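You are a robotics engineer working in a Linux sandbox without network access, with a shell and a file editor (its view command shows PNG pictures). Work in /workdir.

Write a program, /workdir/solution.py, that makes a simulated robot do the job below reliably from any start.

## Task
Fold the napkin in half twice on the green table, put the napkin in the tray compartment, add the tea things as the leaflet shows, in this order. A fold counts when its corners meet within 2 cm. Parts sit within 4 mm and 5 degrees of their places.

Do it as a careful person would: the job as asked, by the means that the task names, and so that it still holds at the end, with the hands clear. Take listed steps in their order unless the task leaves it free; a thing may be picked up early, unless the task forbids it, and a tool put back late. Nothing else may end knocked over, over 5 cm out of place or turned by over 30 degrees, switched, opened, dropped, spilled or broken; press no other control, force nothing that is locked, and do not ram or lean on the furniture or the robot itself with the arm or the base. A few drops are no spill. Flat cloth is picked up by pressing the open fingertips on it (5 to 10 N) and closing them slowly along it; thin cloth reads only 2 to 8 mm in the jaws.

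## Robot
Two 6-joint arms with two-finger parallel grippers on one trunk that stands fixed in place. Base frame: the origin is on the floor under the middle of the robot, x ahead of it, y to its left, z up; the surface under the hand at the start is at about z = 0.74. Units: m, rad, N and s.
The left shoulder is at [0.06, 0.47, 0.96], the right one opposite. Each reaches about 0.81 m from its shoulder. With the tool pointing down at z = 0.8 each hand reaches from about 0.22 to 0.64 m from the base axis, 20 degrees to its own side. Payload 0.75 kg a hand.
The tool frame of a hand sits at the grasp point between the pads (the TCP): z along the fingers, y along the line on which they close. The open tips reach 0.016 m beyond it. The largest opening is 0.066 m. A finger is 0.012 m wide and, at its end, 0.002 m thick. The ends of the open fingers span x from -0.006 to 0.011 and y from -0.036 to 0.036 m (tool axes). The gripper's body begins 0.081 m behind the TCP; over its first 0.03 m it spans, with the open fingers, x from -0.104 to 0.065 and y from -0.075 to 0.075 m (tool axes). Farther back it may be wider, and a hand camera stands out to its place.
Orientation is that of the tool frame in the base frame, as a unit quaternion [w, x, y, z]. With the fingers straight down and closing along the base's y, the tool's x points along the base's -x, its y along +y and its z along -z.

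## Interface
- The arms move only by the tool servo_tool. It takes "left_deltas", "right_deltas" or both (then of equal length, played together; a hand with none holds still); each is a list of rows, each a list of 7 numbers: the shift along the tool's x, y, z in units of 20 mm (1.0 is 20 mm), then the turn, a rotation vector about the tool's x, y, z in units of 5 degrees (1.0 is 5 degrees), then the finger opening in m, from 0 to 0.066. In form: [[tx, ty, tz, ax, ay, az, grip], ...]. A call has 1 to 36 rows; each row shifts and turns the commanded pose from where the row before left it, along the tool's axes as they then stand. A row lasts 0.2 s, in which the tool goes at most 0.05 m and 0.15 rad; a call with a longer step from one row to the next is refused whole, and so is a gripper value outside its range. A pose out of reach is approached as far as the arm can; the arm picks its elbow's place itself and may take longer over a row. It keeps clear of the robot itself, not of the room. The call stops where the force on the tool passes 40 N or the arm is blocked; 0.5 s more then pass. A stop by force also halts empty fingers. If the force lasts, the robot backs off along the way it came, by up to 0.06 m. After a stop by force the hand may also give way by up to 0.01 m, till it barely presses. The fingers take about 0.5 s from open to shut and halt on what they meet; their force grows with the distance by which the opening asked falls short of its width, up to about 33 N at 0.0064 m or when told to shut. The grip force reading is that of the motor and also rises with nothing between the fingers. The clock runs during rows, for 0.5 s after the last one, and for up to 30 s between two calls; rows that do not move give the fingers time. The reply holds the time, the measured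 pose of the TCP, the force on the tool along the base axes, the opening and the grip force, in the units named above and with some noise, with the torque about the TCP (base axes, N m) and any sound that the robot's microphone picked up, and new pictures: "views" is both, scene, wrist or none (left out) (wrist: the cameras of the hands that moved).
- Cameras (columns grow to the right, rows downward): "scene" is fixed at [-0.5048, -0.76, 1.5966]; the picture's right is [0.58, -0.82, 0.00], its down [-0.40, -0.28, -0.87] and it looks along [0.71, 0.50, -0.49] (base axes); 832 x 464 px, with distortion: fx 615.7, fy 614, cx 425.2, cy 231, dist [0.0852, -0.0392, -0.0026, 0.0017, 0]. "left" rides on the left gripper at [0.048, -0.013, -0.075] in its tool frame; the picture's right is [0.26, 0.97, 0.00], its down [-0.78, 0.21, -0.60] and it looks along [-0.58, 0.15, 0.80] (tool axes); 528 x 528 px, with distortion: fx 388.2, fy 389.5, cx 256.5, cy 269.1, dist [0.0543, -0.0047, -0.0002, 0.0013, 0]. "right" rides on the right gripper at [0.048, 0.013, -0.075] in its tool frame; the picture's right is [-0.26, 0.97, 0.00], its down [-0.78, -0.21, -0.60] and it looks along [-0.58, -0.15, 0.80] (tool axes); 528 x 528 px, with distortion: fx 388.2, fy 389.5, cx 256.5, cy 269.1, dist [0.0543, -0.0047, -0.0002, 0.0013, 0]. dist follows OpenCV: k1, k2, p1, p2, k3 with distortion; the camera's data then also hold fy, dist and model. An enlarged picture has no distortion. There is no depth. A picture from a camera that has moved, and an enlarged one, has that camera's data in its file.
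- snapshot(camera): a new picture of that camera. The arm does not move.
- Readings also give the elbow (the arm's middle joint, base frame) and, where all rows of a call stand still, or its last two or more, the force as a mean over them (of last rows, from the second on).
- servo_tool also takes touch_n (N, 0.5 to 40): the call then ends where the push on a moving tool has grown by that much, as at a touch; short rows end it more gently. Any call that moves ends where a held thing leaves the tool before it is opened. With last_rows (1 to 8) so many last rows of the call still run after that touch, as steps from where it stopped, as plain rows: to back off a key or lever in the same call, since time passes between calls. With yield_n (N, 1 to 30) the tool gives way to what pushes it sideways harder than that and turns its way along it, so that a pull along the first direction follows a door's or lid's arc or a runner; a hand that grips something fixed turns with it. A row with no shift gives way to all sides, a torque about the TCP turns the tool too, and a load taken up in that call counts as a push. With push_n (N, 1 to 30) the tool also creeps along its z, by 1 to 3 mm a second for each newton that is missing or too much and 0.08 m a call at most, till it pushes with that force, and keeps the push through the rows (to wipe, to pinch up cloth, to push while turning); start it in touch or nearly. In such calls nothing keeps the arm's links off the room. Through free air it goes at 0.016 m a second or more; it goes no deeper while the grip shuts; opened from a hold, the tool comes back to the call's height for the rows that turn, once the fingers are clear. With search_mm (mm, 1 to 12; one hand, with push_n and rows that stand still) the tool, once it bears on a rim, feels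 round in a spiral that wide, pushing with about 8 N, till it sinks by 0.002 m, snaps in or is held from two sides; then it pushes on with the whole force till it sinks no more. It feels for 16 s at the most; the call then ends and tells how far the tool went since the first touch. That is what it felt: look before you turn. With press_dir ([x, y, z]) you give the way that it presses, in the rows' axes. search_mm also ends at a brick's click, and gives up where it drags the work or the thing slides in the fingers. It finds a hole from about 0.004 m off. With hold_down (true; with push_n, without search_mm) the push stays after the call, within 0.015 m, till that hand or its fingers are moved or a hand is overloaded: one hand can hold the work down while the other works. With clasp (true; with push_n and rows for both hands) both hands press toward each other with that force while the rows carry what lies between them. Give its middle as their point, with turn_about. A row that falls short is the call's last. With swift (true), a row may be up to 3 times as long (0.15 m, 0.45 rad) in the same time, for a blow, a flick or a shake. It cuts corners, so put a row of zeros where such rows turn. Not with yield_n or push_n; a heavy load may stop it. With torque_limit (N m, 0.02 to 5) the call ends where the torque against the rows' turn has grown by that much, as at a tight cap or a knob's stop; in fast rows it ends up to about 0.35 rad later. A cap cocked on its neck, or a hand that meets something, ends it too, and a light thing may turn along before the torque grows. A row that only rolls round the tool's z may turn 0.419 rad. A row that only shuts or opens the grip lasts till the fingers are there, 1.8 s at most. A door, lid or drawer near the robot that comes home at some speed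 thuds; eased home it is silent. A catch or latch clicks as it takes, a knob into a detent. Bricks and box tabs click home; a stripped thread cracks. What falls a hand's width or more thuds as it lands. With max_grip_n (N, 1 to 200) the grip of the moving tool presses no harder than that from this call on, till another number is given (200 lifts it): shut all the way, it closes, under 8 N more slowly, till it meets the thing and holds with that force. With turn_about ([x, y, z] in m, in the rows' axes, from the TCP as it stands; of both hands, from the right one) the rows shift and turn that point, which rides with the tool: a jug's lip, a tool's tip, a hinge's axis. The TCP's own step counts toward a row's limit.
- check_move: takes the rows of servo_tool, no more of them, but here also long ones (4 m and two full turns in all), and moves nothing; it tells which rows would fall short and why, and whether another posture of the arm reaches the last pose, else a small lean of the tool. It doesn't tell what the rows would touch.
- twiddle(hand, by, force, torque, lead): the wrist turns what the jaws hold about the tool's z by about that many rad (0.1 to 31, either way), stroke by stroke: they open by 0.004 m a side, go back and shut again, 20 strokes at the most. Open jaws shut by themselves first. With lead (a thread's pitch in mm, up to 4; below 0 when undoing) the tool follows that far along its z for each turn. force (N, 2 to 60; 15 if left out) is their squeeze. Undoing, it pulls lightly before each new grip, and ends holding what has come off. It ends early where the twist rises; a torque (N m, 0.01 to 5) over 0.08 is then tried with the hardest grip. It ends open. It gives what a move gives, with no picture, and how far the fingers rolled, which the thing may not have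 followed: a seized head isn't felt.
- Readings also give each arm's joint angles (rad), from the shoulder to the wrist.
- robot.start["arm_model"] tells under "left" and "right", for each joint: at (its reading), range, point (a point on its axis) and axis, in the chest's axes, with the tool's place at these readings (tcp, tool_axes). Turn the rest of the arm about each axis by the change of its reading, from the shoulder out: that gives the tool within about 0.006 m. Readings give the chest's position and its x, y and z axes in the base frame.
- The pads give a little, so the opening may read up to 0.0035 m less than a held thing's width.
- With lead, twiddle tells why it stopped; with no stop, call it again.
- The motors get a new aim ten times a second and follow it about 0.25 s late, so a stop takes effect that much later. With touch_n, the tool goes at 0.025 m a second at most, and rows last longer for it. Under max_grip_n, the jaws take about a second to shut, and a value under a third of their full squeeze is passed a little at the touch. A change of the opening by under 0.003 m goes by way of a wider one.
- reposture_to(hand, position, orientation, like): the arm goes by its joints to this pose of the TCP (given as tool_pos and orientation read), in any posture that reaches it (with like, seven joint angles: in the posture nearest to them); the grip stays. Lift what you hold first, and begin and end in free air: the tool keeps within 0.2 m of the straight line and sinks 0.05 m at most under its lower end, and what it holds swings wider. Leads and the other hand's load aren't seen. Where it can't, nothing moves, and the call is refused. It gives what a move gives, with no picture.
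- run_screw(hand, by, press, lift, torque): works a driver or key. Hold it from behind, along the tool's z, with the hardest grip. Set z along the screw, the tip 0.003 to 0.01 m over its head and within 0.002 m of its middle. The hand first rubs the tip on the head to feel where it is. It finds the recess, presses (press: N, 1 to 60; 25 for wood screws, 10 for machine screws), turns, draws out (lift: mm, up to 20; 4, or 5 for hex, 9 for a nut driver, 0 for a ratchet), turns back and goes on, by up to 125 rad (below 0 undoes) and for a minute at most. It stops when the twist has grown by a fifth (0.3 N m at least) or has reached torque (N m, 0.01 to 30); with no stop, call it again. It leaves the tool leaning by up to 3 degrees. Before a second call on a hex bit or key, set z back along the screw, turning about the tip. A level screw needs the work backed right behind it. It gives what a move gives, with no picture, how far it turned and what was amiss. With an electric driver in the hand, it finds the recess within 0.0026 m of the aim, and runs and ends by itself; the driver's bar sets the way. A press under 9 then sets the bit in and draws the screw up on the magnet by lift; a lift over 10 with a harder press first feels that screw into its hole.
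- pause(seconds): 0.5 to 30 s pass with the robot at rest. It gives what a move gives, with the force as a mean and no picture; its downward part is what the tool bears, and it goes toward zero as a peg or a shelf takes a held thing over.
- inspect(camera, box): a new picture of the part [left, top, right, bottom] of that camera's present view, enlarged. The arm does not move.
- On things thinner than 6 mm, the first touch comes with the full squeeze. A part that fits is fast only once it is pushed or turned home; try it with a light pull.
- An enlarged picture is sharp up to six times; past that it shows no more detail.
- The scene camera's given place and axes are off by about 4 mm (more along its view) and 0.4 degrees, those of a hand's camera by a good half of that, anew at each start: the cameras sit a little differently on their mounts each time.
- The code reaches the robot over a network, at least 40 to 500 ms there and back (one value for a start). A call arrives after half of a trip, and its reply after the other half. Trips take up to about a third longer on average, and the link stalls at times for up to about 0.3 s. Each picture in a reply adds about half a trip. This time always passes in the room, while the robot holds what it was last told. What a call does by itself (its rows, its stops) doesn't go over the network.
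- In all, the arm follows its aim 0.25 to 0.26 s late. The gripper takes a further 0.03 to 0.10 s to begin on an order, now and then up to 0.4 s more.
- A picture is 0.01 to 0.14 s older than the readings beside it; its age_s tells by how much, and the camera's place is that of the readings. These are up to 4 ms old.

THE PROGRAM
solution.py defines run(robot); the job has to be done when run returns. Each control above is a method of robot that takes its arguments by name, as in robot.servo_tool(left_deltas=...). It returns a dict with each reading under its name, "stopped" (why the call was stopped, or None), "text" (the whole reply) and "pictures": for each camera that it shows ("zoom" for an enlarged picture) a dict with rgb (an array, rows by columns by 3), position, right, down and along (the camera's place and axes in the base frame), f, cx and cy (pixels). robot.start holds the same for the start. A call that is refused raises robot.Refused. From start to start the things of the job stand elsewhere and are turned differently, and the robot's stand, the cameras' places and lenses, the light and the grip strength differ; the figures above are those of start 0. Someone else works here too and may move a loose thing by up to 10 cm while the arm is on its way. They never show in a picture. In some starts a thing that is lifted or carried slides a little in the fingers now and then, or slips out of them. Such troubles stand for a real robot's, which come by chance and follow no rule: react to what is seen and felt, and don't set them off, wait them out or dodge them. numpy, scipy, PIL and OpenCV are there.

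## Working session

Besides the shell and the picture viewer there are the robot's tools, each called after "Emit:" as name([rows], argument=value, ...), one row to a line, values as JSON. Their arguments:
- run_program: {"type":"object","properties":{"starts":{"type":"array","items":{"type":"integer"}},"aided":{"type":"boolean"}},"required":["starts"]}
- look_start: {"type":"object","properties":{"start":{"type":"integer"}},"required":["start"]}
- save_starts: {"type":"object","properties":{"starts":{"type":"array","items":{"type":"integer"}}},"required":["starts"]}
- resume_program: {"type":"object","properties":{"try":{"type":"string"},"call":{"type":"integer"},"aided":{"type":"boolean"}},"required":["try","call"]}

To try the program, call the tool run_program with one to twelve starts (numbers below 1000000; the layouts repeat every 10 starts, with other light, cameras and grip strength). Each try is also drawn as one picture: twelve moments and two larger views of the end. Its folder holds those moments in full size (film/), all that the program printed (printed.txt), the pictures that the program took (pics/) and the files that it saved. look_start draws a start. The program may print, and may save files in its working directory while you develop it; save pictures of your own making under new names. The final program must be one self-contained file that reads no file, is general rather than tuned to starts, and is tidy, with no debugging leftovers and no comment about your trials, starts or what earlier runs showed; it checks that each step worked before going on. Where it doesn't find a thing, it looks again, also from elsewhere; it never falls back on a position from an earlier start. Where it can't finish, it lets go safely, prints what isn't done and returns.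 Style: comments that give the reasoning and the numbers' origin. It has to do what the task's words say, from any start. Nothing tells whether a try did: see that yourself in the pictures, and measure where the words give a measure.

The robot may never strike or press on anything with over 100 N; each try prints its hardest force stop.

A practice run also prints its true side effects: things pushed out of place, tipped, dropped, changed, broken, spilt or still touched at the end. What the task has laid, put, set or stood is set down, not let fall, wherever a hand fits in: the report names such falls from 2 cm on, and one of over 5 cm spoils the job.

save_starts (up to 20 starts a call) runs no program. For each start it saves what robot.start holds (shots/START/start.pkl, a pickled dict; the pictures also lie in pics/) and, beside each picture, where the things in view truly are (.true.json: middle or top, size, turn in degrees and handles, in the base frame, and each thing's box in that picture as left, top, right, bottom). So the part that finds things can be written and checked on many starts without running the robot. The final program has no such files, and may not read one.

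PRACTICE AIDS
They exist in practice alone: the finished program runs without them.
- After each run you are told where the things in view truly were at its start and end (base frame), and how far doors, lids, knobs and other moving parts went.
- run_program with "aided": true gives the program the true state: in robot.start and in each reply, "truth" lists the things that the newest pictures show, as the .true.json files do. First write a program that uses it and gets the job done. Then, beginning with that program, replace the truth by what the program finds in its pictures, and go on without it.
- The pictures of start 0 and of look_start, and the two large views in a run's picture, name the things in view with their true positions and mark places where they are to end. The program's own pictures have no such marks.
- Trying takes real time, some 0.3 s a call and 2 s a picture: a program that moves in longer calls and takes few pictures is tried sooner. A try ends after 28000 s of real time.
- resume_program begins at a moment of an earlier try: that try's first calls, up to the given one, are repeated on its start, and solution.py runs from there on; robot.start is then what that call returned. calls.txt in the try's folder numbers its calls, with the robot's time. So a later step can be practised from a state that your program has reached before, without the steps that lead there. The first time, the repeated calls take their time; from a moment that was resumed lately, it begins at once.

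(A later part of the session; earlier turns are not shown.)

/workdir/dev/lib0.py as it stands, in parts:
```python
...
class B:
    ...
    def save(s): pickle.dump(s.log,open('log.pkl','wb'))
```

```bash
cd /workdir; cat runs/003*/printed.txt
```

```text
zero left t 1.1 cmd [0.3714 0.2884 1.0839] err mm [0. 0. 0.] deg [0. 0. 0.] F [1.1, -0.6, 1.0] w 0.066 0.0
zero right t 1.1 cmd [ 0.342  -0.0911  1.0286] err mm [ 0.3  0.4 -0.2] deg [ 0.11 -0.11  0.  ] F [5.2, 7.5, 5.3] w 0.066 0.1
zero left t 2.3 cmd [0.3714 0.2884 1.0839] err mm [ 0.   0.  -0.1] deg [0. 0. 0.] F [0.5, -0.8, 0.9] w 0.066 0.0
zero right t 2.3 cmd [ 0.342  -0.0911  1.0286] err mm [ 0.2  0.3 -0.3] deg [ 0.   -0.11  0.  ] F [4.8, 5.9, 4.0] w 0.066 0.1
zero left t 3.5 cmd [0.3714 0.2884 1.0839] err mm [ 0.1  0.  -0.1] deg [0. 0. 0.] F [-0.6, -0.5, 0.0] w 0.066 0.1
zero right t 3.5 cmd [ 0.342  -0.0911  1.0286] err mm [ 0.2  0.3 -0.4] deg [-0.   -0.12 -0.11] F [4.5, 5.2, 3.1] w 0.066 0.1
clock: 3.5
left_tool_pos: [0.3715, 0.2884, 1.0838]
left_orientation: [-0.004, 0.001, 1.0, 0.003]
left_force: [-0.6, -0.5, 0.0]
left_mean force: [0.49, -0.06, 1.0]
left_torque: [0.06, 0.13, -0.01]
left_grip_width: 0.066
left_grip_force: 0.1
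left_joint angles: [0.527, 0.014, 0.0, 1.477, 0.0, 1.662, 0.525]
left_elbow: [0.1148, 0.4381, 1.259]
right_tool_pos: [0.3422, -0.0908, 1.0282]
right_orientation: [-0.003, 0.0, 1.0, -0.005]
right_force: [4.5, 5.2, 3.1]
right_mean force: [4.5, 5.82, 4.07]
right_torque: [-0.2, 0.15, 0.03]
right_grip_width: 0.066
right_grip_force: 0.1
right_joint angles: [0.932, 0.414, 0.0, 1.1, 0.0, 1.639, 0.93]
right_elbow: [0.165, -0.329, 1.211]
left joints allow a turn about the tool's z of: [3.491, -2.443]
right joints allow a turn about the tool's z of: [2.094, -3.84]
chest position: [-0.0001, 0.0001, 0.9599]
chest axes: [[1.0, 0.0, 0.0], [0.0, 1.0, 0.0], [0.0, 0.0, 1.0]]
p left t 9.3 cmd [0.3  0.15 1.  ] err mm [ 0.4  2.4 -0.2] deg [-0.03 -0.36  0.44] F [-6.3, 9.5, -3.9] w 0.066 0.0
p left t 11.2 cmd [0.3  0.15 0.88] err mm [ 2.1 -0.7  4.6] deg [-0.22 -0.53  0.08] F [-0.5, -0.2, 4.6] w 0.066 0.0
p left t 13.7 cmd [0.35 0.05 0.95] err mm [ 1.9  2.  -0.8] deg [ 0.33 -0.14 -0.21] F [-9.1, 13.4, -3.4] w 0.066 0.1
p left t 16.2 cmd [0.42 0.1  0.85] err mm [ 2.4 -3.1  4.8] deg [-0.18 -0.42 -0.03] F [1.8, -2.9, 4.8] w 0.066 0.0
p left t 19.0 cmd [0.47 0.2  0.95] err mm [ -0.6  -1.1 -17.4] deg [1.13 1.46 0.16] F [0.4, -1.0, -5.5] w 0.066 0.0
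p left t 21.5 cmd [0.55 0.2  0.9 ] err mm [ 0.  -1.5  1.5] deg [-0.06 -0.41  0.21] F [-18.6, 10.1, -2.5] w 0.066 0.0
p left t 25.5 cmd [0.4  0.15 0.86] err mm [ 1.3  0.7 -9.5] deg [ 1.11  0.96 -0.16] F [10.2, -6.7, -3.8] w 0.066 0.1
p left t 28.0 cmd [0.4  0.15 0.95] err mm [0.7 0.7 1.6] deg [-0.07 -0.17 -0.07] F [-12.1, 10.9, -2.5] w 0.066 0.0
p left t 31.3 cmd [0.3 0.  0.9] err mm [1.5 1.9 0. ] deg [ 0.49 -0.15 -0.19] F [-7.0, 14.7, -0.5] w 0.066 0.1
p left t 34.6 cmd [0.3  0.15 1.  ] err mm [ 2.1 -3.9 -8.6] deg [ 0.92  0.12 -0.03] F [7.1, -10.2, 0.1] w 0.066 0.1
p left t 36.6 cmd [0.28 0.25 0.95] err mm [ 2.8 -1.5 -4.5] deg [0.88 0.42 0.06] F [7.0, -8.6, 0.6] w 0.066 0.0
p left t 38.5 cmd [0.3  0.15 1.  ] err mm [0.8 1.3 0.6] deg [-0.01 -0.62 -0.03] F [-6.1, 9.5, -3.1] w 0.066 0.1
p right t 44.2 cmd [ 0.3  -0.13  1.  ] err mm [-2.6 -0.5  3.6] deg [ 0.54 -0.4  -0.48] F [-7.5, -11.1, -5.4] w 0.066 0.0
p right t 46.2 cmd [ 0.3  -0.13  0.88] err mm [1.1 2.8 9.1] deg [ 0.92 -0.73 -0.33] F [0.8, 2.3, 5.4] w 0.066 0.0
p right t 48.7 cmd [ 0.35 -0.03  0.95] err mm [ 1.4 -0.5  5.3] deg [ 0.27 -0.44 -0.13] F [-12.4, -17.5, -4.8] w 0.066 0.2
p right t 51.3 cmd [ 0.42 -0.08  0.85] err mm [1.8 1.7 8.9] deg [ 0.71 -0.82 -0.33] F [1.5, 3.6, 5.1] w 0.066 0.0
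p right t 54.0 cmd [ 0.47 -0.18  0.95] err mm [ -3.    0.9 -18.3] deg [-0.97  1.78 -0.49] F [-0.3, -0.7, -7.3] w 0.066 0.1
p right t 56.5 cmd [ 0.55 -0.18  0.9 ] err mm [-1.3  1.   3.5] deg [ 0.62 -0.03 -0.16] F [-10.9, -5.8, -0.6] w 0.066 0.1
p right t 60.5 cmd [ 0.4  -0.13  0.86] err mm [  0.5  -0.5 -10.6] deg [-0.95  0.93  0.02] F [11.3, 9.1, -3.9] w 0.066 0.1
p right t 63.0 cmd [ 0.4  -0.13  0.95] err mm [-0.4  1.   4.3] deg [ 0.59 -0.2   0.13] F [-14.9, -14.6, -4.8] w 0.066 0.1
p right t 66.3 cmd [0.3  0.02 0.9 ] err mm [ 1.4 -3.1  4. ] deg [-0.15 -0.21 -0.04] F [-9.0, -17.3, -1.2] w 0.066 0.1
p right t 69.7 cmd [ 0.3  -0.13  1.  ] err mm [ 0.2  3.1 -8.5] deg [-0.72 -0.05 -0.08] F [7.7, 13.2, 0.7] w 0.066 0.1
p right t 71.6 cmd [ 0.28 -0.23  0.95] err mm [ 0.5  2.2 -3. ] deg [-0.37  0.4  -0.05] F [9.8, 8.9, 1.0] w 0.066 0.1
p right t 73.5 cmd [ 0.3  -0.13  1.  ] err mm [ 0.  -0.9  5.7] deg [ 0.41 -0.7   0.03] F [-9.2, -11.0, -4.9] w 0.066 0.0
p right t 79.0 cmd [ 0.35 -0.3   1.  ] err mm [-1.6 -1.7  2.3] deg [ 0.68 -0.54 -0.17] F [-9.6, -6.4, -5.3] w 0.066 0.2
p right t 81.4 cmd [ 0.48 -0.3   0.9 ] err mm [-3.9  1.7  4.6] deg [0.65 0.32 0.06] F [-12.1, -4.3, 0.0] w 0.066 0.1
p right t 83.3 cmd [ 0.55 -0.3   0.86] err mm [-1.9  4.5  3.1] deg [ 0.66 -0.31 -0.06] F [-20.4, -6.7, -1.5] w 0.066 0.1
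98.40780138969421
zero left t 1.0 cmd [0.3636 0.2075 1.0367] err mm [ 0.   0.  -0.1] deg [0. 0. 0.] F [1.3, -1.2, 1.7] w 0.066 0.0
zero right t 1.0 cmd [ 0.286  -0.0499  1.0813] err mm [ 0.5  0.6 -0.2] deg [ 0.11 -0.23  0.  ] F [4.4, 7.3, 6.3] w 0.066 0.0
zero left t 2.1 cmd [0.3636 0.2075 1.0367] err mm [ 0.   0.  -0.2] deg [0. 0. 0.] F [0.4, -1.4, 1.0] w 0.066 0.0
zero right t 2.1 cmd [ 0.286  -0.0499  1.0813] err mm [ 0.5  0.6 -0.3] deg [ 0.11 -0.23  0.  ] F [3.7, 7.7, 4.8] w 0.066 0.1
zero left t 3.2 cmd [0.3636 0.2075 1.0367] err mm [ 0.   0.  -0.2] deg [0. 0. 0.] F [0.9, -0.3, 1.4] w 0.066 0.1
zero right t 3.2 cmd [ 0.286  -0.0499  1.0813] err mm [ 0.5  0.6 -0.4] deg [ 0.   -0.23  0.  ] F [3.5, 6.7, 5.0] w 0.066 0.1
clock: 3.2
left_tool_pos: [0.3636, 0.2075, 1.0365]
left_orientation: [-0.004, 0.0, 1.0, 0.004]
left_force: [0.9, -0.3, 1.4]
left_mean force: [1.12, -1.34, 1.48]
left_torque: [0.1, 0.05, -0.02]
left_grip_width: 0.066
left_grip_force: 0.1
left_joint angles: [0.714, 0.15, 0.0, 1.457, 0.0, 1.546, 0.712]
left_elbow: [0.139, 0.4019, 1.248]
right_tool_pos: [0.2865, -0.0493, 1.0809]
right_orientation: [-0.001, -0.001, 1.0, -0.005]
right_force: [3.5, 6.7, 5.0]
right_mean force: [3.61, 6.38, 4.74]
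right_torque: [-0.18, 0.16, 0.03]
right_grip_width: 0.066
right_grip_force: 0.1
right_joint angles: [1.077, 0.478, 0.0, 0.815, -0.002, 1.857, 1.075]
right_elbow: [0.15, -0.302, 1.1989]
left joints allow a turn about the tool's z of: [3.665, -2.269]
right joints allow a turn about the tool's z of: [1.92, -4.014]
chest position: [0.0, -0.0, 0.96]
chest axes: [[1.0, 0.0, 0.0], [0.0, 1.0, 0.0], [0.0, 0.0, 1.0]]
p left t 8.9 cmd [0.3  0.15 1.  ] err mm [-1.4  2.8  2.1] deg [-0.28 -0.38  0.59] F [-6.7, 10.9, -5.1] w 0.066 0.1
p left t 10.7 cmd [0.3  0.15 0.88] err mm [0.3 0.5 7.5] deg [-0.58 -0.5  -0.03] F [0.9, -2.9, 5.4] w 0.066 0.1
p left t 13.1 cmd [0.35 0.05 0.95] err mm [-0.7  3.4  0.5] deg [-0.02 -0.23 -0.1 ] F [-5.9, 10.4, -1.5] w 0.066 0.1
p left t 15.4 cmd [0.42 0.1  0.85] err mm [-0.5 -2.5  7.5] deg [-0.52 -0.65  0.33] F [2.3, -3.6, 6.0] w 0.066 0.1
p left t 18.0 cmd [0.47 0.2  0.95] err mm [ -1.7   0.8 -17. ] deg [ 0.97  1.94 -0.  ] F [-2.0, 0.4, -8.1] w 0.066 0.0
p left t 20.4 cmd [0.55 0.2  0.9 ] err mm [-0.1 -0.9  2.4] deg [0.01 0.26 0.05] F [-22.5, 11.9, -3.5] w 0.066 0.1
p left t 24.2 cmd [0.4  0.15 0.86] err mm [-1.3  1.2 -9.1] deg [ 0.94  0.91 -0.07] F [11.2, -9.3, -4.0] w 0.066 0.2
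p left t 26.5 cmd [0.4  0.15 0.95] err mm [-0.8  1.2  2.4] deg [-0.26 -0.33 -0.07] F [-14.3, 15.2, -4.0] w 0.066 0.1
p left t 29.7 cmd [0.3 0.  0.9] err mm [2.1 3.1 1.4] deg [ 0.25 -0.07  0.15] F [-8.8, 17.7, -1.2] w 0.066 0.0
p left t 32.9 cmd [0.3  0.15 1.  ] err mm [ 0.8 -3.  -7.3] deg [ 0.79  0.42 -0.03] F [8.6, -12.3, 0.9] w 0.066 0.1
p left t 34.6 cmd [0.28 0.25 0.95] err mm [-1.8 -2.1 -4.4] deg [ 0.68  0.25 -0.09] F [7.3, -9.3, 0.9] w 0.066 0.0
p left t 36.4 cmd [0.3  0.15 1.  ] err mm [-1.3  2.9 -0.5] deg [-0.18 -0.42 -0.03] F [-7.8, 11.3, -4.1] w 0.066 0.1
p right t 41.9 cmd [ 0.3  -0.13  1.  ] err mm [-1.3 -1.3  3.4] deg [ 0.26 -0.02 -0.33] F [-3.9, -6.5, -1.9] w 0.066 0.1
p right t 43.6 cmd [ 0.3  -0.13  0.88] err mm [0.7 2.7 5.2] deg [ 0.99 -0.58 -0.18] F [1.5, 2.9, 5.0] w 0.066 0.0
p right t 46.0 cmd [ 0.35 -0.03  0.95] err mm [-2.4 -3.5  4.4] deg [0.23 0.02 0.1 ] F [-4.6, -8.0, -0.4] w 0.066 0.0
p right t 48.4 cmd [ 0.42 -0.08  0.85] err mm [0.  2.6 8.3] deg [ 0.84 -0.52  0.03] F [3.6, 2.4, 5.0] w 0.066 0.0
p right t 50.9 cmd [ 0.47 -0.18  0.95] err mm [ -2.8   0.7 -18.4] deg [-0.89  2.03  0.  ] F [5.2, 3.8, -4.6] w 0.066 0.1
p right t 53.3 cmd [ 0.55 -0.18  0.9 ] err mm [-0.9  1.7  2.6] deg [ 0.76  0.28 -0.16] F [-24.5, -13.6, -4.4] w 0.066 0.1
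p right t 57.1 cmd [ 0.4  -0.13  0.86] err mm [ -2.3  -2.  -10. ] deg [-0.62  1.31  0.11] F [11.1, 11.7, -4.0] w 0.066 0.0
p right t 59.5 cmd [ 0.4  -0.13  0.95] err mm [-0.8 -1.4  2. ] deg [0.45 0.11 0.01] F [-14.7, -16.6, -5.2] w 0.066 0.0
p right t 62.6 cmd [0.3  0.02 0.9 ] err mm [-0.7 -1.4  4.2] deg [0.02 0.11 0.19] F [-5.2, -12.6, 0.1] w 0.066 0.1
p right t 65.8 cmd [ 0.3  -0.13  1.  ] err mm [ 0.5  1.8 -5.6] deg [-0.69  0.46  0.18] F [8.2, 13.3, 1.5] w 0.066 0.0
p right t 67.6 cmd [ 0.28 -0.23  0.95] err mm [ 0.2 -1.1 -1.7] deg [-0.36  0.66 -0.04] F [8.3, 10.4, 0.8] w 0.066 0.0
p right t 69.4 cmd [ 0.3  -0.13  1.  ] err mm [-1.2 -2.9  2.2] deg [ 0.39 -0.34  0.03] F [-7.8, -11.3, -5.1] w 0.066 0.1
p right t 74.5 cmd [ 0.35 -0.3   1.  ] err mm [-1.9 -4.1  4.8] deg [ 0.77 -0.29 -0.07] F [-9.7, -6.5, -5.3] w 0.066 0.1
p right t 76.6 cmd [ 0.48 -0.3   0.9 ] err mm [-5.1  1.6  1.9] deg [ 0.75  0.45 -0.05] F [-13.8, -4.6, -0.6] w 0.066 0.1
p right t 78.4 cmd [ 0.55 -0.3   0.86] err mm [-0.9  3.   0.6] deg [0.82 0.3  0.04] F [-22.3, -7.2, -1.4] w 0.066 0.1
89.93582487106323
zero left t 1.1 cmd [0.3593 0.215  1.0407] err mm [0.  0.  0.1] deg [ 0.11  0.   -0.  ] F [-0.6, 1.3, -1.4] w 0.0661 0.0
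zero right t 1.1 cmd [ 0.3433 -0.0863  1.0039] err mm [0.1 0.1 0. ] deg [0. 0. 0.] F [0.2, 2.8, 2.0] w 0.0661 0.0
zero left t 2.2 cmd [0.3593 0.215  1.0407] err mm [0.  0.  0.1] deg [ 0.11  0.   -0.12] F [-0.4, 0.8, -1.2] w 0.0661 0.0
zero right t 2.2 cmd [ 0.3433 -0.0863  1.0039] err mm [ 0.1  0.1 -0.1] deg [0. 0. 0.] F [2.3, 1.8, 1.5] w 0.0661 0.0
zero left t 3.4 cmd [0.3593 0.215  1.0407] err mm [0.  0.  0.1] deg [ 0.11  0.   -0.12] F [-0.8, 1.1, -0.1] w 0.0661 0.0
zero right t 3.4 cmd [ 0.3433 -0.0863  1.0039] err mm [ 0.1  0.1 -0.1] deg [0. 0. 0.] F [1.4, 2.1, 0.7] w 0.0661 0.2
clock: 3.4
left_tool_pos: [0.3593, 0.215, 1.0408]
left_orientation: [-0.004, 0.001, 1.0, 0.004]
left_force: [-0.8, 1.1, -0.1]
left_mean force: [-0.57, 0.49, -0.86]
left_torque: [-0.14, -0.05, -0.03]
left_grip_width: 0.0661
left_grip_force: 0.0
left_joint angles: [0.707, 0.122, 0.0, 1.482, -0.002, 1.548, 0.705]
left_elbow: [0.1331, 0.4081, 1.2511]
right_tool_pos: [0.3434, -0.0862, 1.0038]
right_orientation: [-0.004, -0.001, 1.0, -0.006]
right_force: [1.4, 2.1, 0.7]
right_mean force: [1.39, 2.23, 1.32]
right_torque: [-0.23, 0.11, -0.03]
right_grip_width: 0.0661
right_grip_force: 0.2
right_joint angles: [0.935, 0.433, 0.0, 1.15, 0.0, 1.573, 0.934]
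right_elbow: [0.1668, -0.325, 1.2069]
left joints allow a turn about the tool's z of: [3.665, -2.269]
right joints allow a turn about the tool's z of: [2.094, -3.84]
chest position: [-0.0, 0.0, 0.96]
chest axes: [[1.0, 0.0, 0.0], [0.0, 1.0, 0.0], [0.0, 0.0, 1.0]]
p left t 9.2 cmd [0.3  0.15 1.  ] err mm [-0.4  3.5  3.9] deg [-0.03 -0.36  0.44] F [-8.5, 12.1, -6.1] w 0.0661 0.2
p left t 11.1 cmd [0.3  0.15 0.88] err mm [ 3.7 -1.7  8. ] deg [-0.52 -0.65  0.44] F [1.9, -2.2, 5.6] w 0.0661 0.0
p left t 13.6 cmd [0.35 0.05 0.95] err mm [0.8 1.9 4. ] deg [ 0.2  -0.36  0.13] F [-11.3, 16.5, -4.9] w 0.0661 0.1
p left t 16.1 cmd [0.42 0.1  0.85] err mm [ 1.7 -1.5  7.2] deg [-0.37 -0.59 -0.03] F [2.2, -3.2, 5.0] w 0.0661 0.1
p left t 18.9 cmd [0.47 0.2  0.95] err mm [ -2.6  -1.1 -17. ] deg [ 1.22  1.7  -0.  ] F [-1.9, 0.5, -7.2] w 0.0661 0.1
p left t 21.4 cmd [0.55 0.2  0.9 ] err mm [-1.9 -1.5  3.5] deg [-0.16 -0.2   0.05] F [-23.0, 12.3, -3.6] w 0.0661 0.0
p left t 25.3 cmd [0.4  0.15 0.86] err mm [ 0.6  1.9 -9.8] deg [ 1.09  0.97 -0.05] F [12.5, -8.9, -2.9] w 0.0661 0.1
p left t 27.8 cmd [0.4  0.15 0.95] err mm [1.1 1.4 2.8] deg [-0.26 -0.35  0.08] F [-15.0, 15.1, -5.0] w 0.0661 0.1
p left t 31.1 cmd [0.3 0.  0.9] err mm [0.6 2.3 1.3] deg [ 0.21 -0.54 -0.3 ] F [-4.9, 10.0, 1.2] w 0.0661 0.2
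p left t 34.5 cmd [0.3  0.15 1.  ] err mm [ 1.5 -4.3 -9. ] deg [1.26 0.35 0.08] F [9.0, -12.7, 0.9] w 0.0661 0.1
p left t 36.4 cmd [0.28 0.25 0.95] err mm [-0.3 -2.  -3.6] deg [ 0.73  0.36 -0.09] F [8.1, -9.9, 1.1] w 0.0661 0.2
p left t 38.3 cmd [0.3  0.15 1.  ] err mm [0.2 1.8 2.8] deg [ 0.04 -0.51 -0.03] F [-7.8, 11.4, -5.6] w 0.0661 0.0
p right t 44.0 cmd [ 0.3  -0.13  1.  ] err mm [ 1.4 -4.8  3.8] deg [ 0.39 -0.34 -0.33] F [-6.4, -9.3, -5.1] w 0.0661 0.0
p right t 46.0 cmd [ 0.3  -0.13  0.88] err mm [ 2.1 -0.2  8.9] deg [ 0.73 -0.57  0.03] F [1.5, 2.3, 4.3] w 0.0661 0.1
p right t 48.5 cmd [ 0.35 -0.03  0.95] err mm [ 1.3 -1.4  4.2] deg [ 0.38 -0.43  0.1 ] F [-9.1, -15.7, -4.9] w 0.0661 0.0
p right t 51.0 cmd [ 0.42 -0.08  0.85] err mm [1.6 1.7 7.7] deg [ 0.64 -0.35 -0.08] F [1.5, 1.6, 3.8] w 0.0661 0.1
p right t 53.7 cmd [ 0.47 -0.18  0.95] err mm [ -2.   -0.5 -16.6] deg [-0.65  1.46 -0.  ] F [0.1, 0.3, -5.8] w 0.0661 0.1
p right t 56.3 cmd [ 0.55 -0.18  0.9 ] err mm [-0.5  1.1  3.3] deg [ 0.46 -0.09 -0.05] F [-21.1, -11.6, -3.0] w 0.0661 0.0
p right t 60.2 cmd [ 0.4  -0.13  0.86] err mm [ 0.1 -0.6 -8.4] deg [-0.48  0.98  0.13] F [9.8, 8.3, -3.9] w 0.0661 0.0
p right t 62.7 cmd [ 0.4  -0.13  0.95] err mm [-0.9 -1.2  3.1] deg [ 0.43 -0.14  0.03] F [-13.8, -13.1, -4.3] w 0.0661 0.1
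p right t 66.0 cmd [0.3  0.02 0.9 ] err mm [ 1.6 -1.7  5.2] deg [-0.02 -0.11 -0.04] F [-8.7, -17.1, -1.6] w 0.0661 0.0
p right t 69.4 cmd [ 0.3  -0.13  1.  ] err mm [ 1.   3.2 -5.9] deg [-0.51  0.04 -0.23] F [6.9, 11.7, 1.0] w 0.0661 0.0
p right t 71.3 cmd [ 0.28 -0.23  0.95] err mm [ 0.   1.6 -1.8] deg [-0.27  0.19  0.1 ] F [7.0, 8.3, 0.4] w 0.0661 0.1
p right t 73.2 cmd [ 0.3  -0.13  1.  ] err mm [-0.6 -1.6  2.1] deg [ 0.47 -0.55 -0.08] F [-6.8, -10.9, -4.7] w 0.0661 0.0
p right t 78.8 cmd [ 0.35 -0.3   1.  ] err mm [-1.  -2.7  4.1] deg [ 0.44 -0.34  0.08] F [-8.7, -4.8, -4.1] w 0.0661 0.1
p right t 81.1 cmd [ 0.48 -0.3   0.9 ] err mm [-3.7  3.7  3.7] deg [0.78 0.22 0.06] F [-10.6, -4.0, -1.0] w 0.0661 0.1
p right t 83.0 cmd [ 0.55 -0.3   0.86] err mm [-1.1  5.4  3. ] deg [ 0.56 -0.32  0.07] F [-17.9, -6.5, -0.3] w 0.0661 0.0
92.31051993370056
```

```bash
cd /workdir; cat > dev/mont.py <<'E'
import sys,glob
from PIL import Image, ImageDraw
def mont(files,out,cols=4,size=400):
    ims=[Image.open(f).convert('RGB') if isinstance(f,str) else Image.fromarray(f) for f in files]
    hs=max(int(size*i.height/i.width) for i in ims)
    rows=(len(ims)+cols-1)//cols
    W=Image.new('RGB',(size*cols,hs*rows))
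    for n,i in enumerate(ims):
        i=i.resize((size,int(size*i.height/i.width)),Image.LANCZOS)
        ImageDraw.Draw(i).text((3,3),files[n].split('/')[-1] if isinstance(files[n],str) else str(n),fill=(255,0,0))
        W.paste(i,((n%cols)*size,(n//cols)*hs))
    W.save(out)
if __name__=='__main__':
    mont(sys.argv[3:],'/tmp/a.png',int(sys.argv[1]),int(sys.argv[2]))
E
python3 dev/mont.py 6 280 $(ls runs/003*/pics/*_{left,right}.png | grep -v 000_)
```

```text
(no output)
```

View /tmp/a.png

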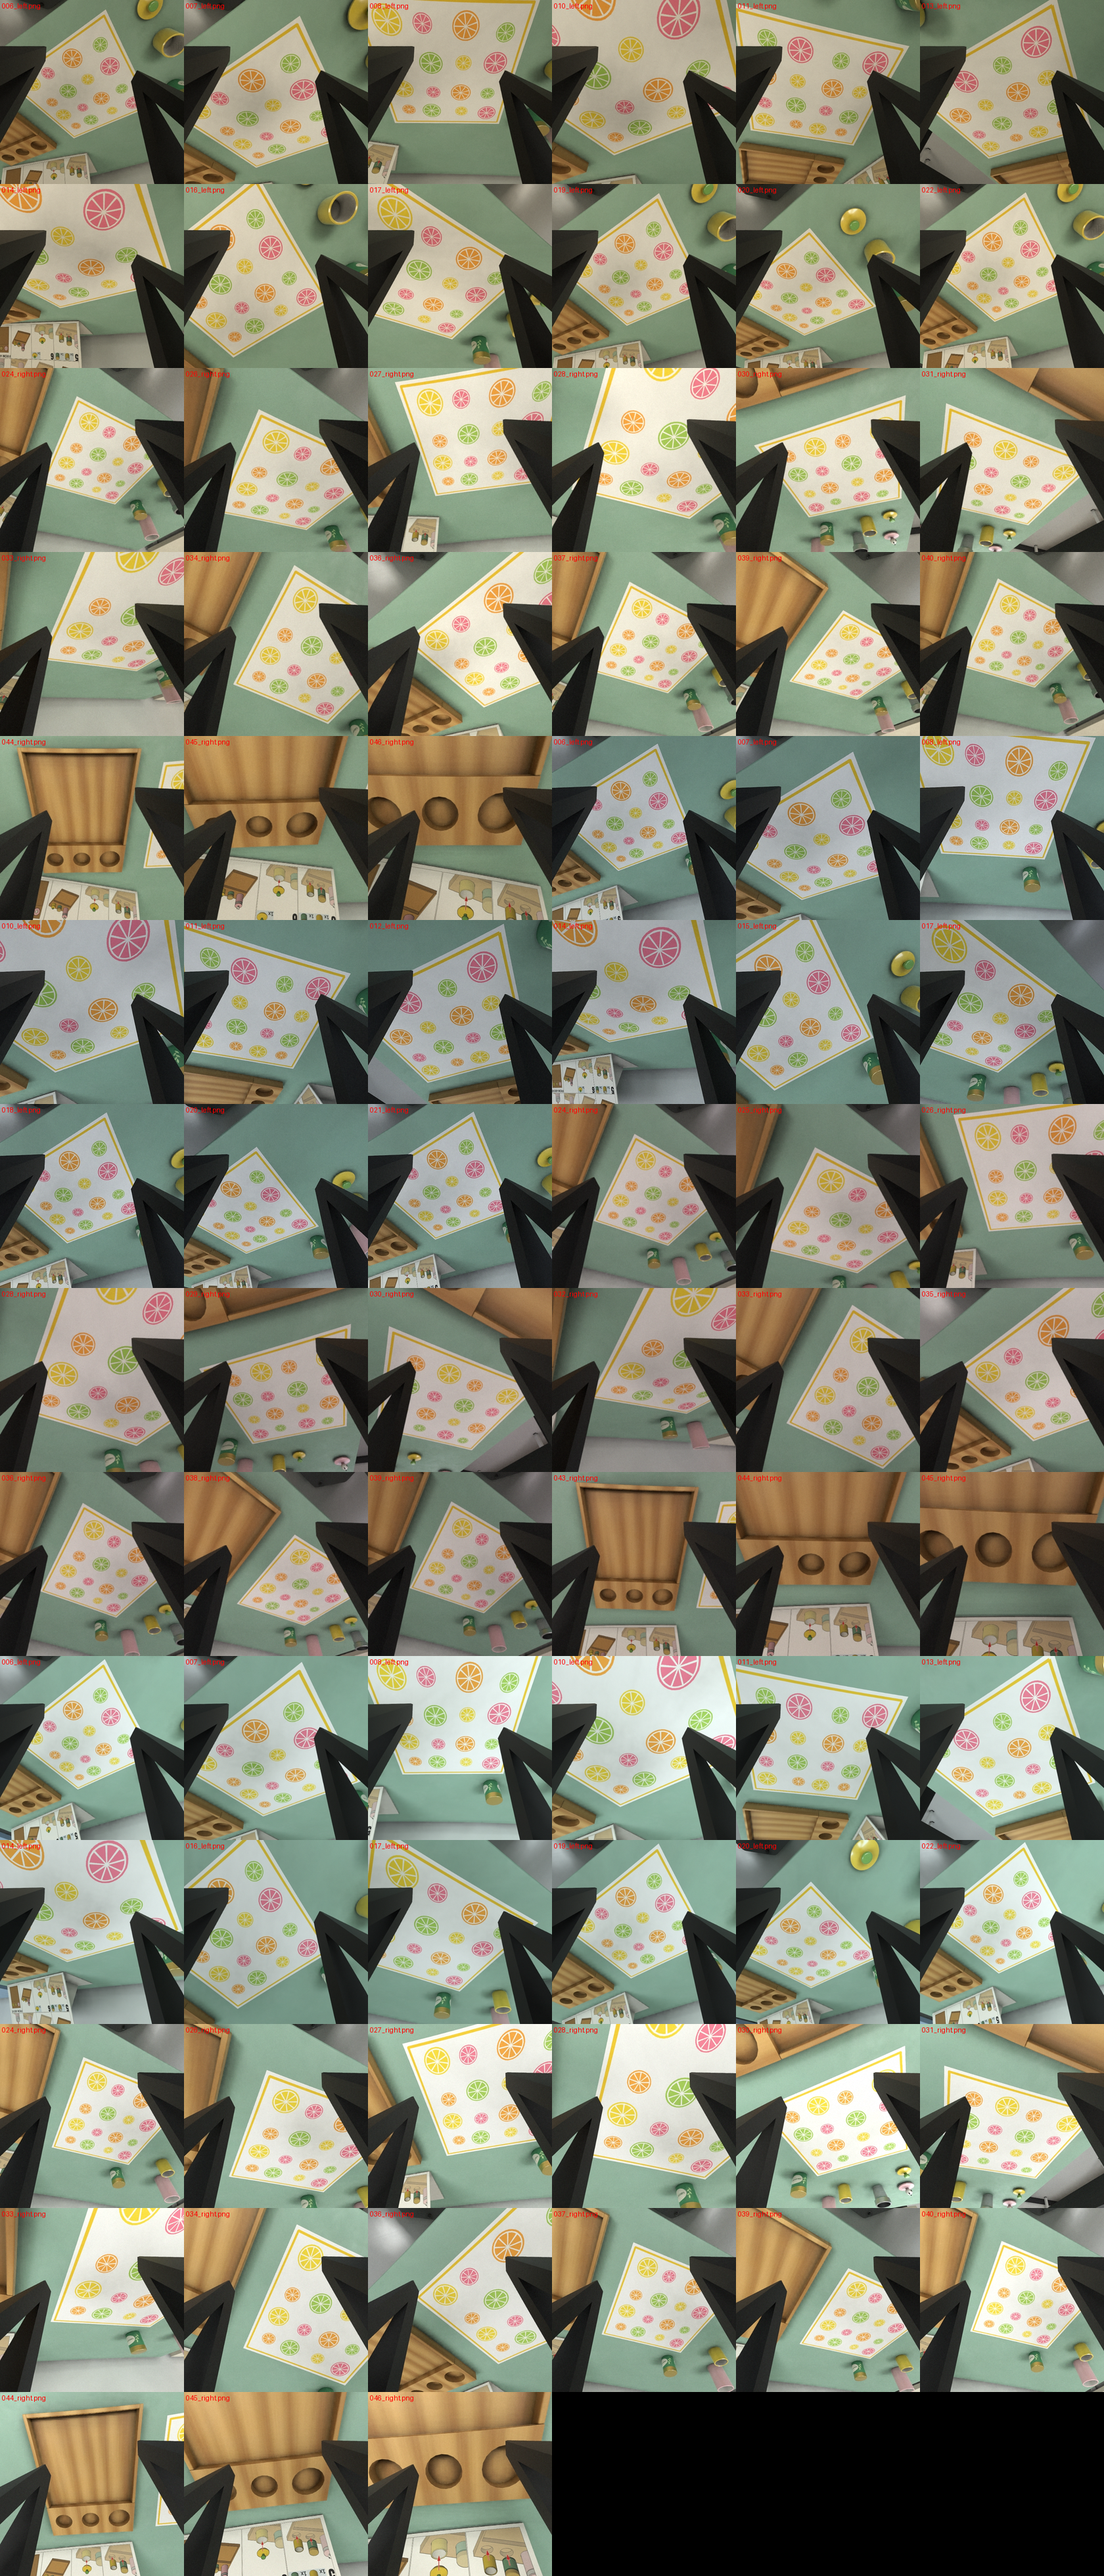

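```bash
cd /workdir; cat > dev/cal.py <<'E'
import sys; sys.path.insert(0,'/workdir/dev')
from lib0 import *
from scipy.optimize import least_squares
def K_(p): return np.array([[p['f'],0,p['cx']],[0,p.get('fy',p['f']),p['cy']],[0,0,1.]])
def D_(p): return np.array(p.get('dist',np.zeros(5)),float)
def Rc(p):
    U,_,V=np.linalg.svd(np.array([p['right'],p['down'],p['along']]).T); return U@V
def proj(p,X,R=None,t=None):
    R=Rc(p) if R is None else R; t=p['position'] if t is None else t
    c=(np.asarray(X,float).reshape(-1,3)-t)@R
    x=c[:,0]/np.maximum(c[:,2],1e-3);y=c[:,1]/np.maximum(c[:,2],1e-3); k1,k2,p1,p2,k3=D_(p); r2=np.minimum(x*x+y*y,3)
    s=1+k1*r2+k2*r2*r2
    return np.c_[(x*s+2*p1*x*y+p2*(r2+2*x*x))*p['f']+p['cx'],(y*s+p1*(r2+2*y*y)+2*p2*x*y)*p.get('fy',p['f'])+p['cy']]
def back(p,uv,z,R=None,t=None):
    R=Rc(p) if R is None else R; t=p['position'] if t is None else t
    n=cv2.undistortPoints(np.asarray(uv,float).reshape(-1,1,2),K_(p),D_(p)).reshape(-1,2)
    d=np.c_[n,np.ones(len(n))]@R.T
    return t+d*((z-t[2])/d[:,2])[:,None]
def ortho(p,x0,x1,y0,y1,z,res=0.001,R=None,t=None,img=None):
    xs=np.arange(x1,x0,-res); ys=np.arange(y1,y0,-res)
    X,Y=np.meshgrid(xs,ys,indexing='ij')
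    uv=proj(p,np.c_[X.ravel(),Y.ravel(),np.full(X.size,z)],R,t).astype(np.float32).reshape(*X.shape,2)
    return cv2.remap(p['rgb'] if img is None else img,uv[...,0],uv[...,1],cv2.INTER_LINEAR)
E
cat > /tmp/t.py <<'E'
import sys; sys.path.insert(0,'/workdir/dev')
from cal import *; from mont import mont
ims=[]
for s in range(3):
    L=pickle.load(open(f'runs/003_start{s}/log.pkl','rb'))
    for i,c in ((1,'left'),(13,'right'),(15,'right'),(25,'scene')):
        p=L[i]['r']['pictures'][c]
        o=ortho(p,0.25,0.7,-0.185,0.265,0.74)
        C=np.array([[0.323, -0.128], [0.642, -0.1115], [0.625, 0.208], [0.306, 0.191]])
        cv2.polylines(o,[np.c_[(0.265-C[:,1])*1000,(0.7-C[:,0])*1000].round().astype(np.int32)],True,(255,0,0))
        ims.append(o)
mont(ims,'/tmp/a.png',4,400)
print(L[1]['r'].keys()); print(L[1]['r']['truth'][:1])
E
python3 /tmp/t.py
```

```text
dict_keys(['stopped', 'text', 'clock', 'left_tool_pos', 'left_orientation', 'left_force', 'left_mean force', 'left_torque', 'left_grip_width', 'left_grip_force', 'left_joint angles', 'left_elbow', 'right_tool_pos', 'right_orientation', 'right_force', 'right_mean force', 'right_torque', 'right_grip_width', 'right_grip_force', 'right_joint angles', 'right_elbow', "left joints allow a turn about the tool's z of", 'chest position', 'chest axes', 'truth', 'pictures'])
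[{'name': 'napkin', 'centre': [0.474, 0.04, 0.74], 'corners': [[0.323, -0.128, 0.74], [0.642, -0.111, 0.74], [0.625, 0.208, 0.74], [0.306, 0.191, 0.74]], 'top_z': 0.74, 'own_corners': [[0.306, 0.191, 0.74], [0.323, -0.128, 0.74], [0.642, -0.111, 0.74], [0.625, 0.208, 0.74]], 'lies_open': 1.0}]
```

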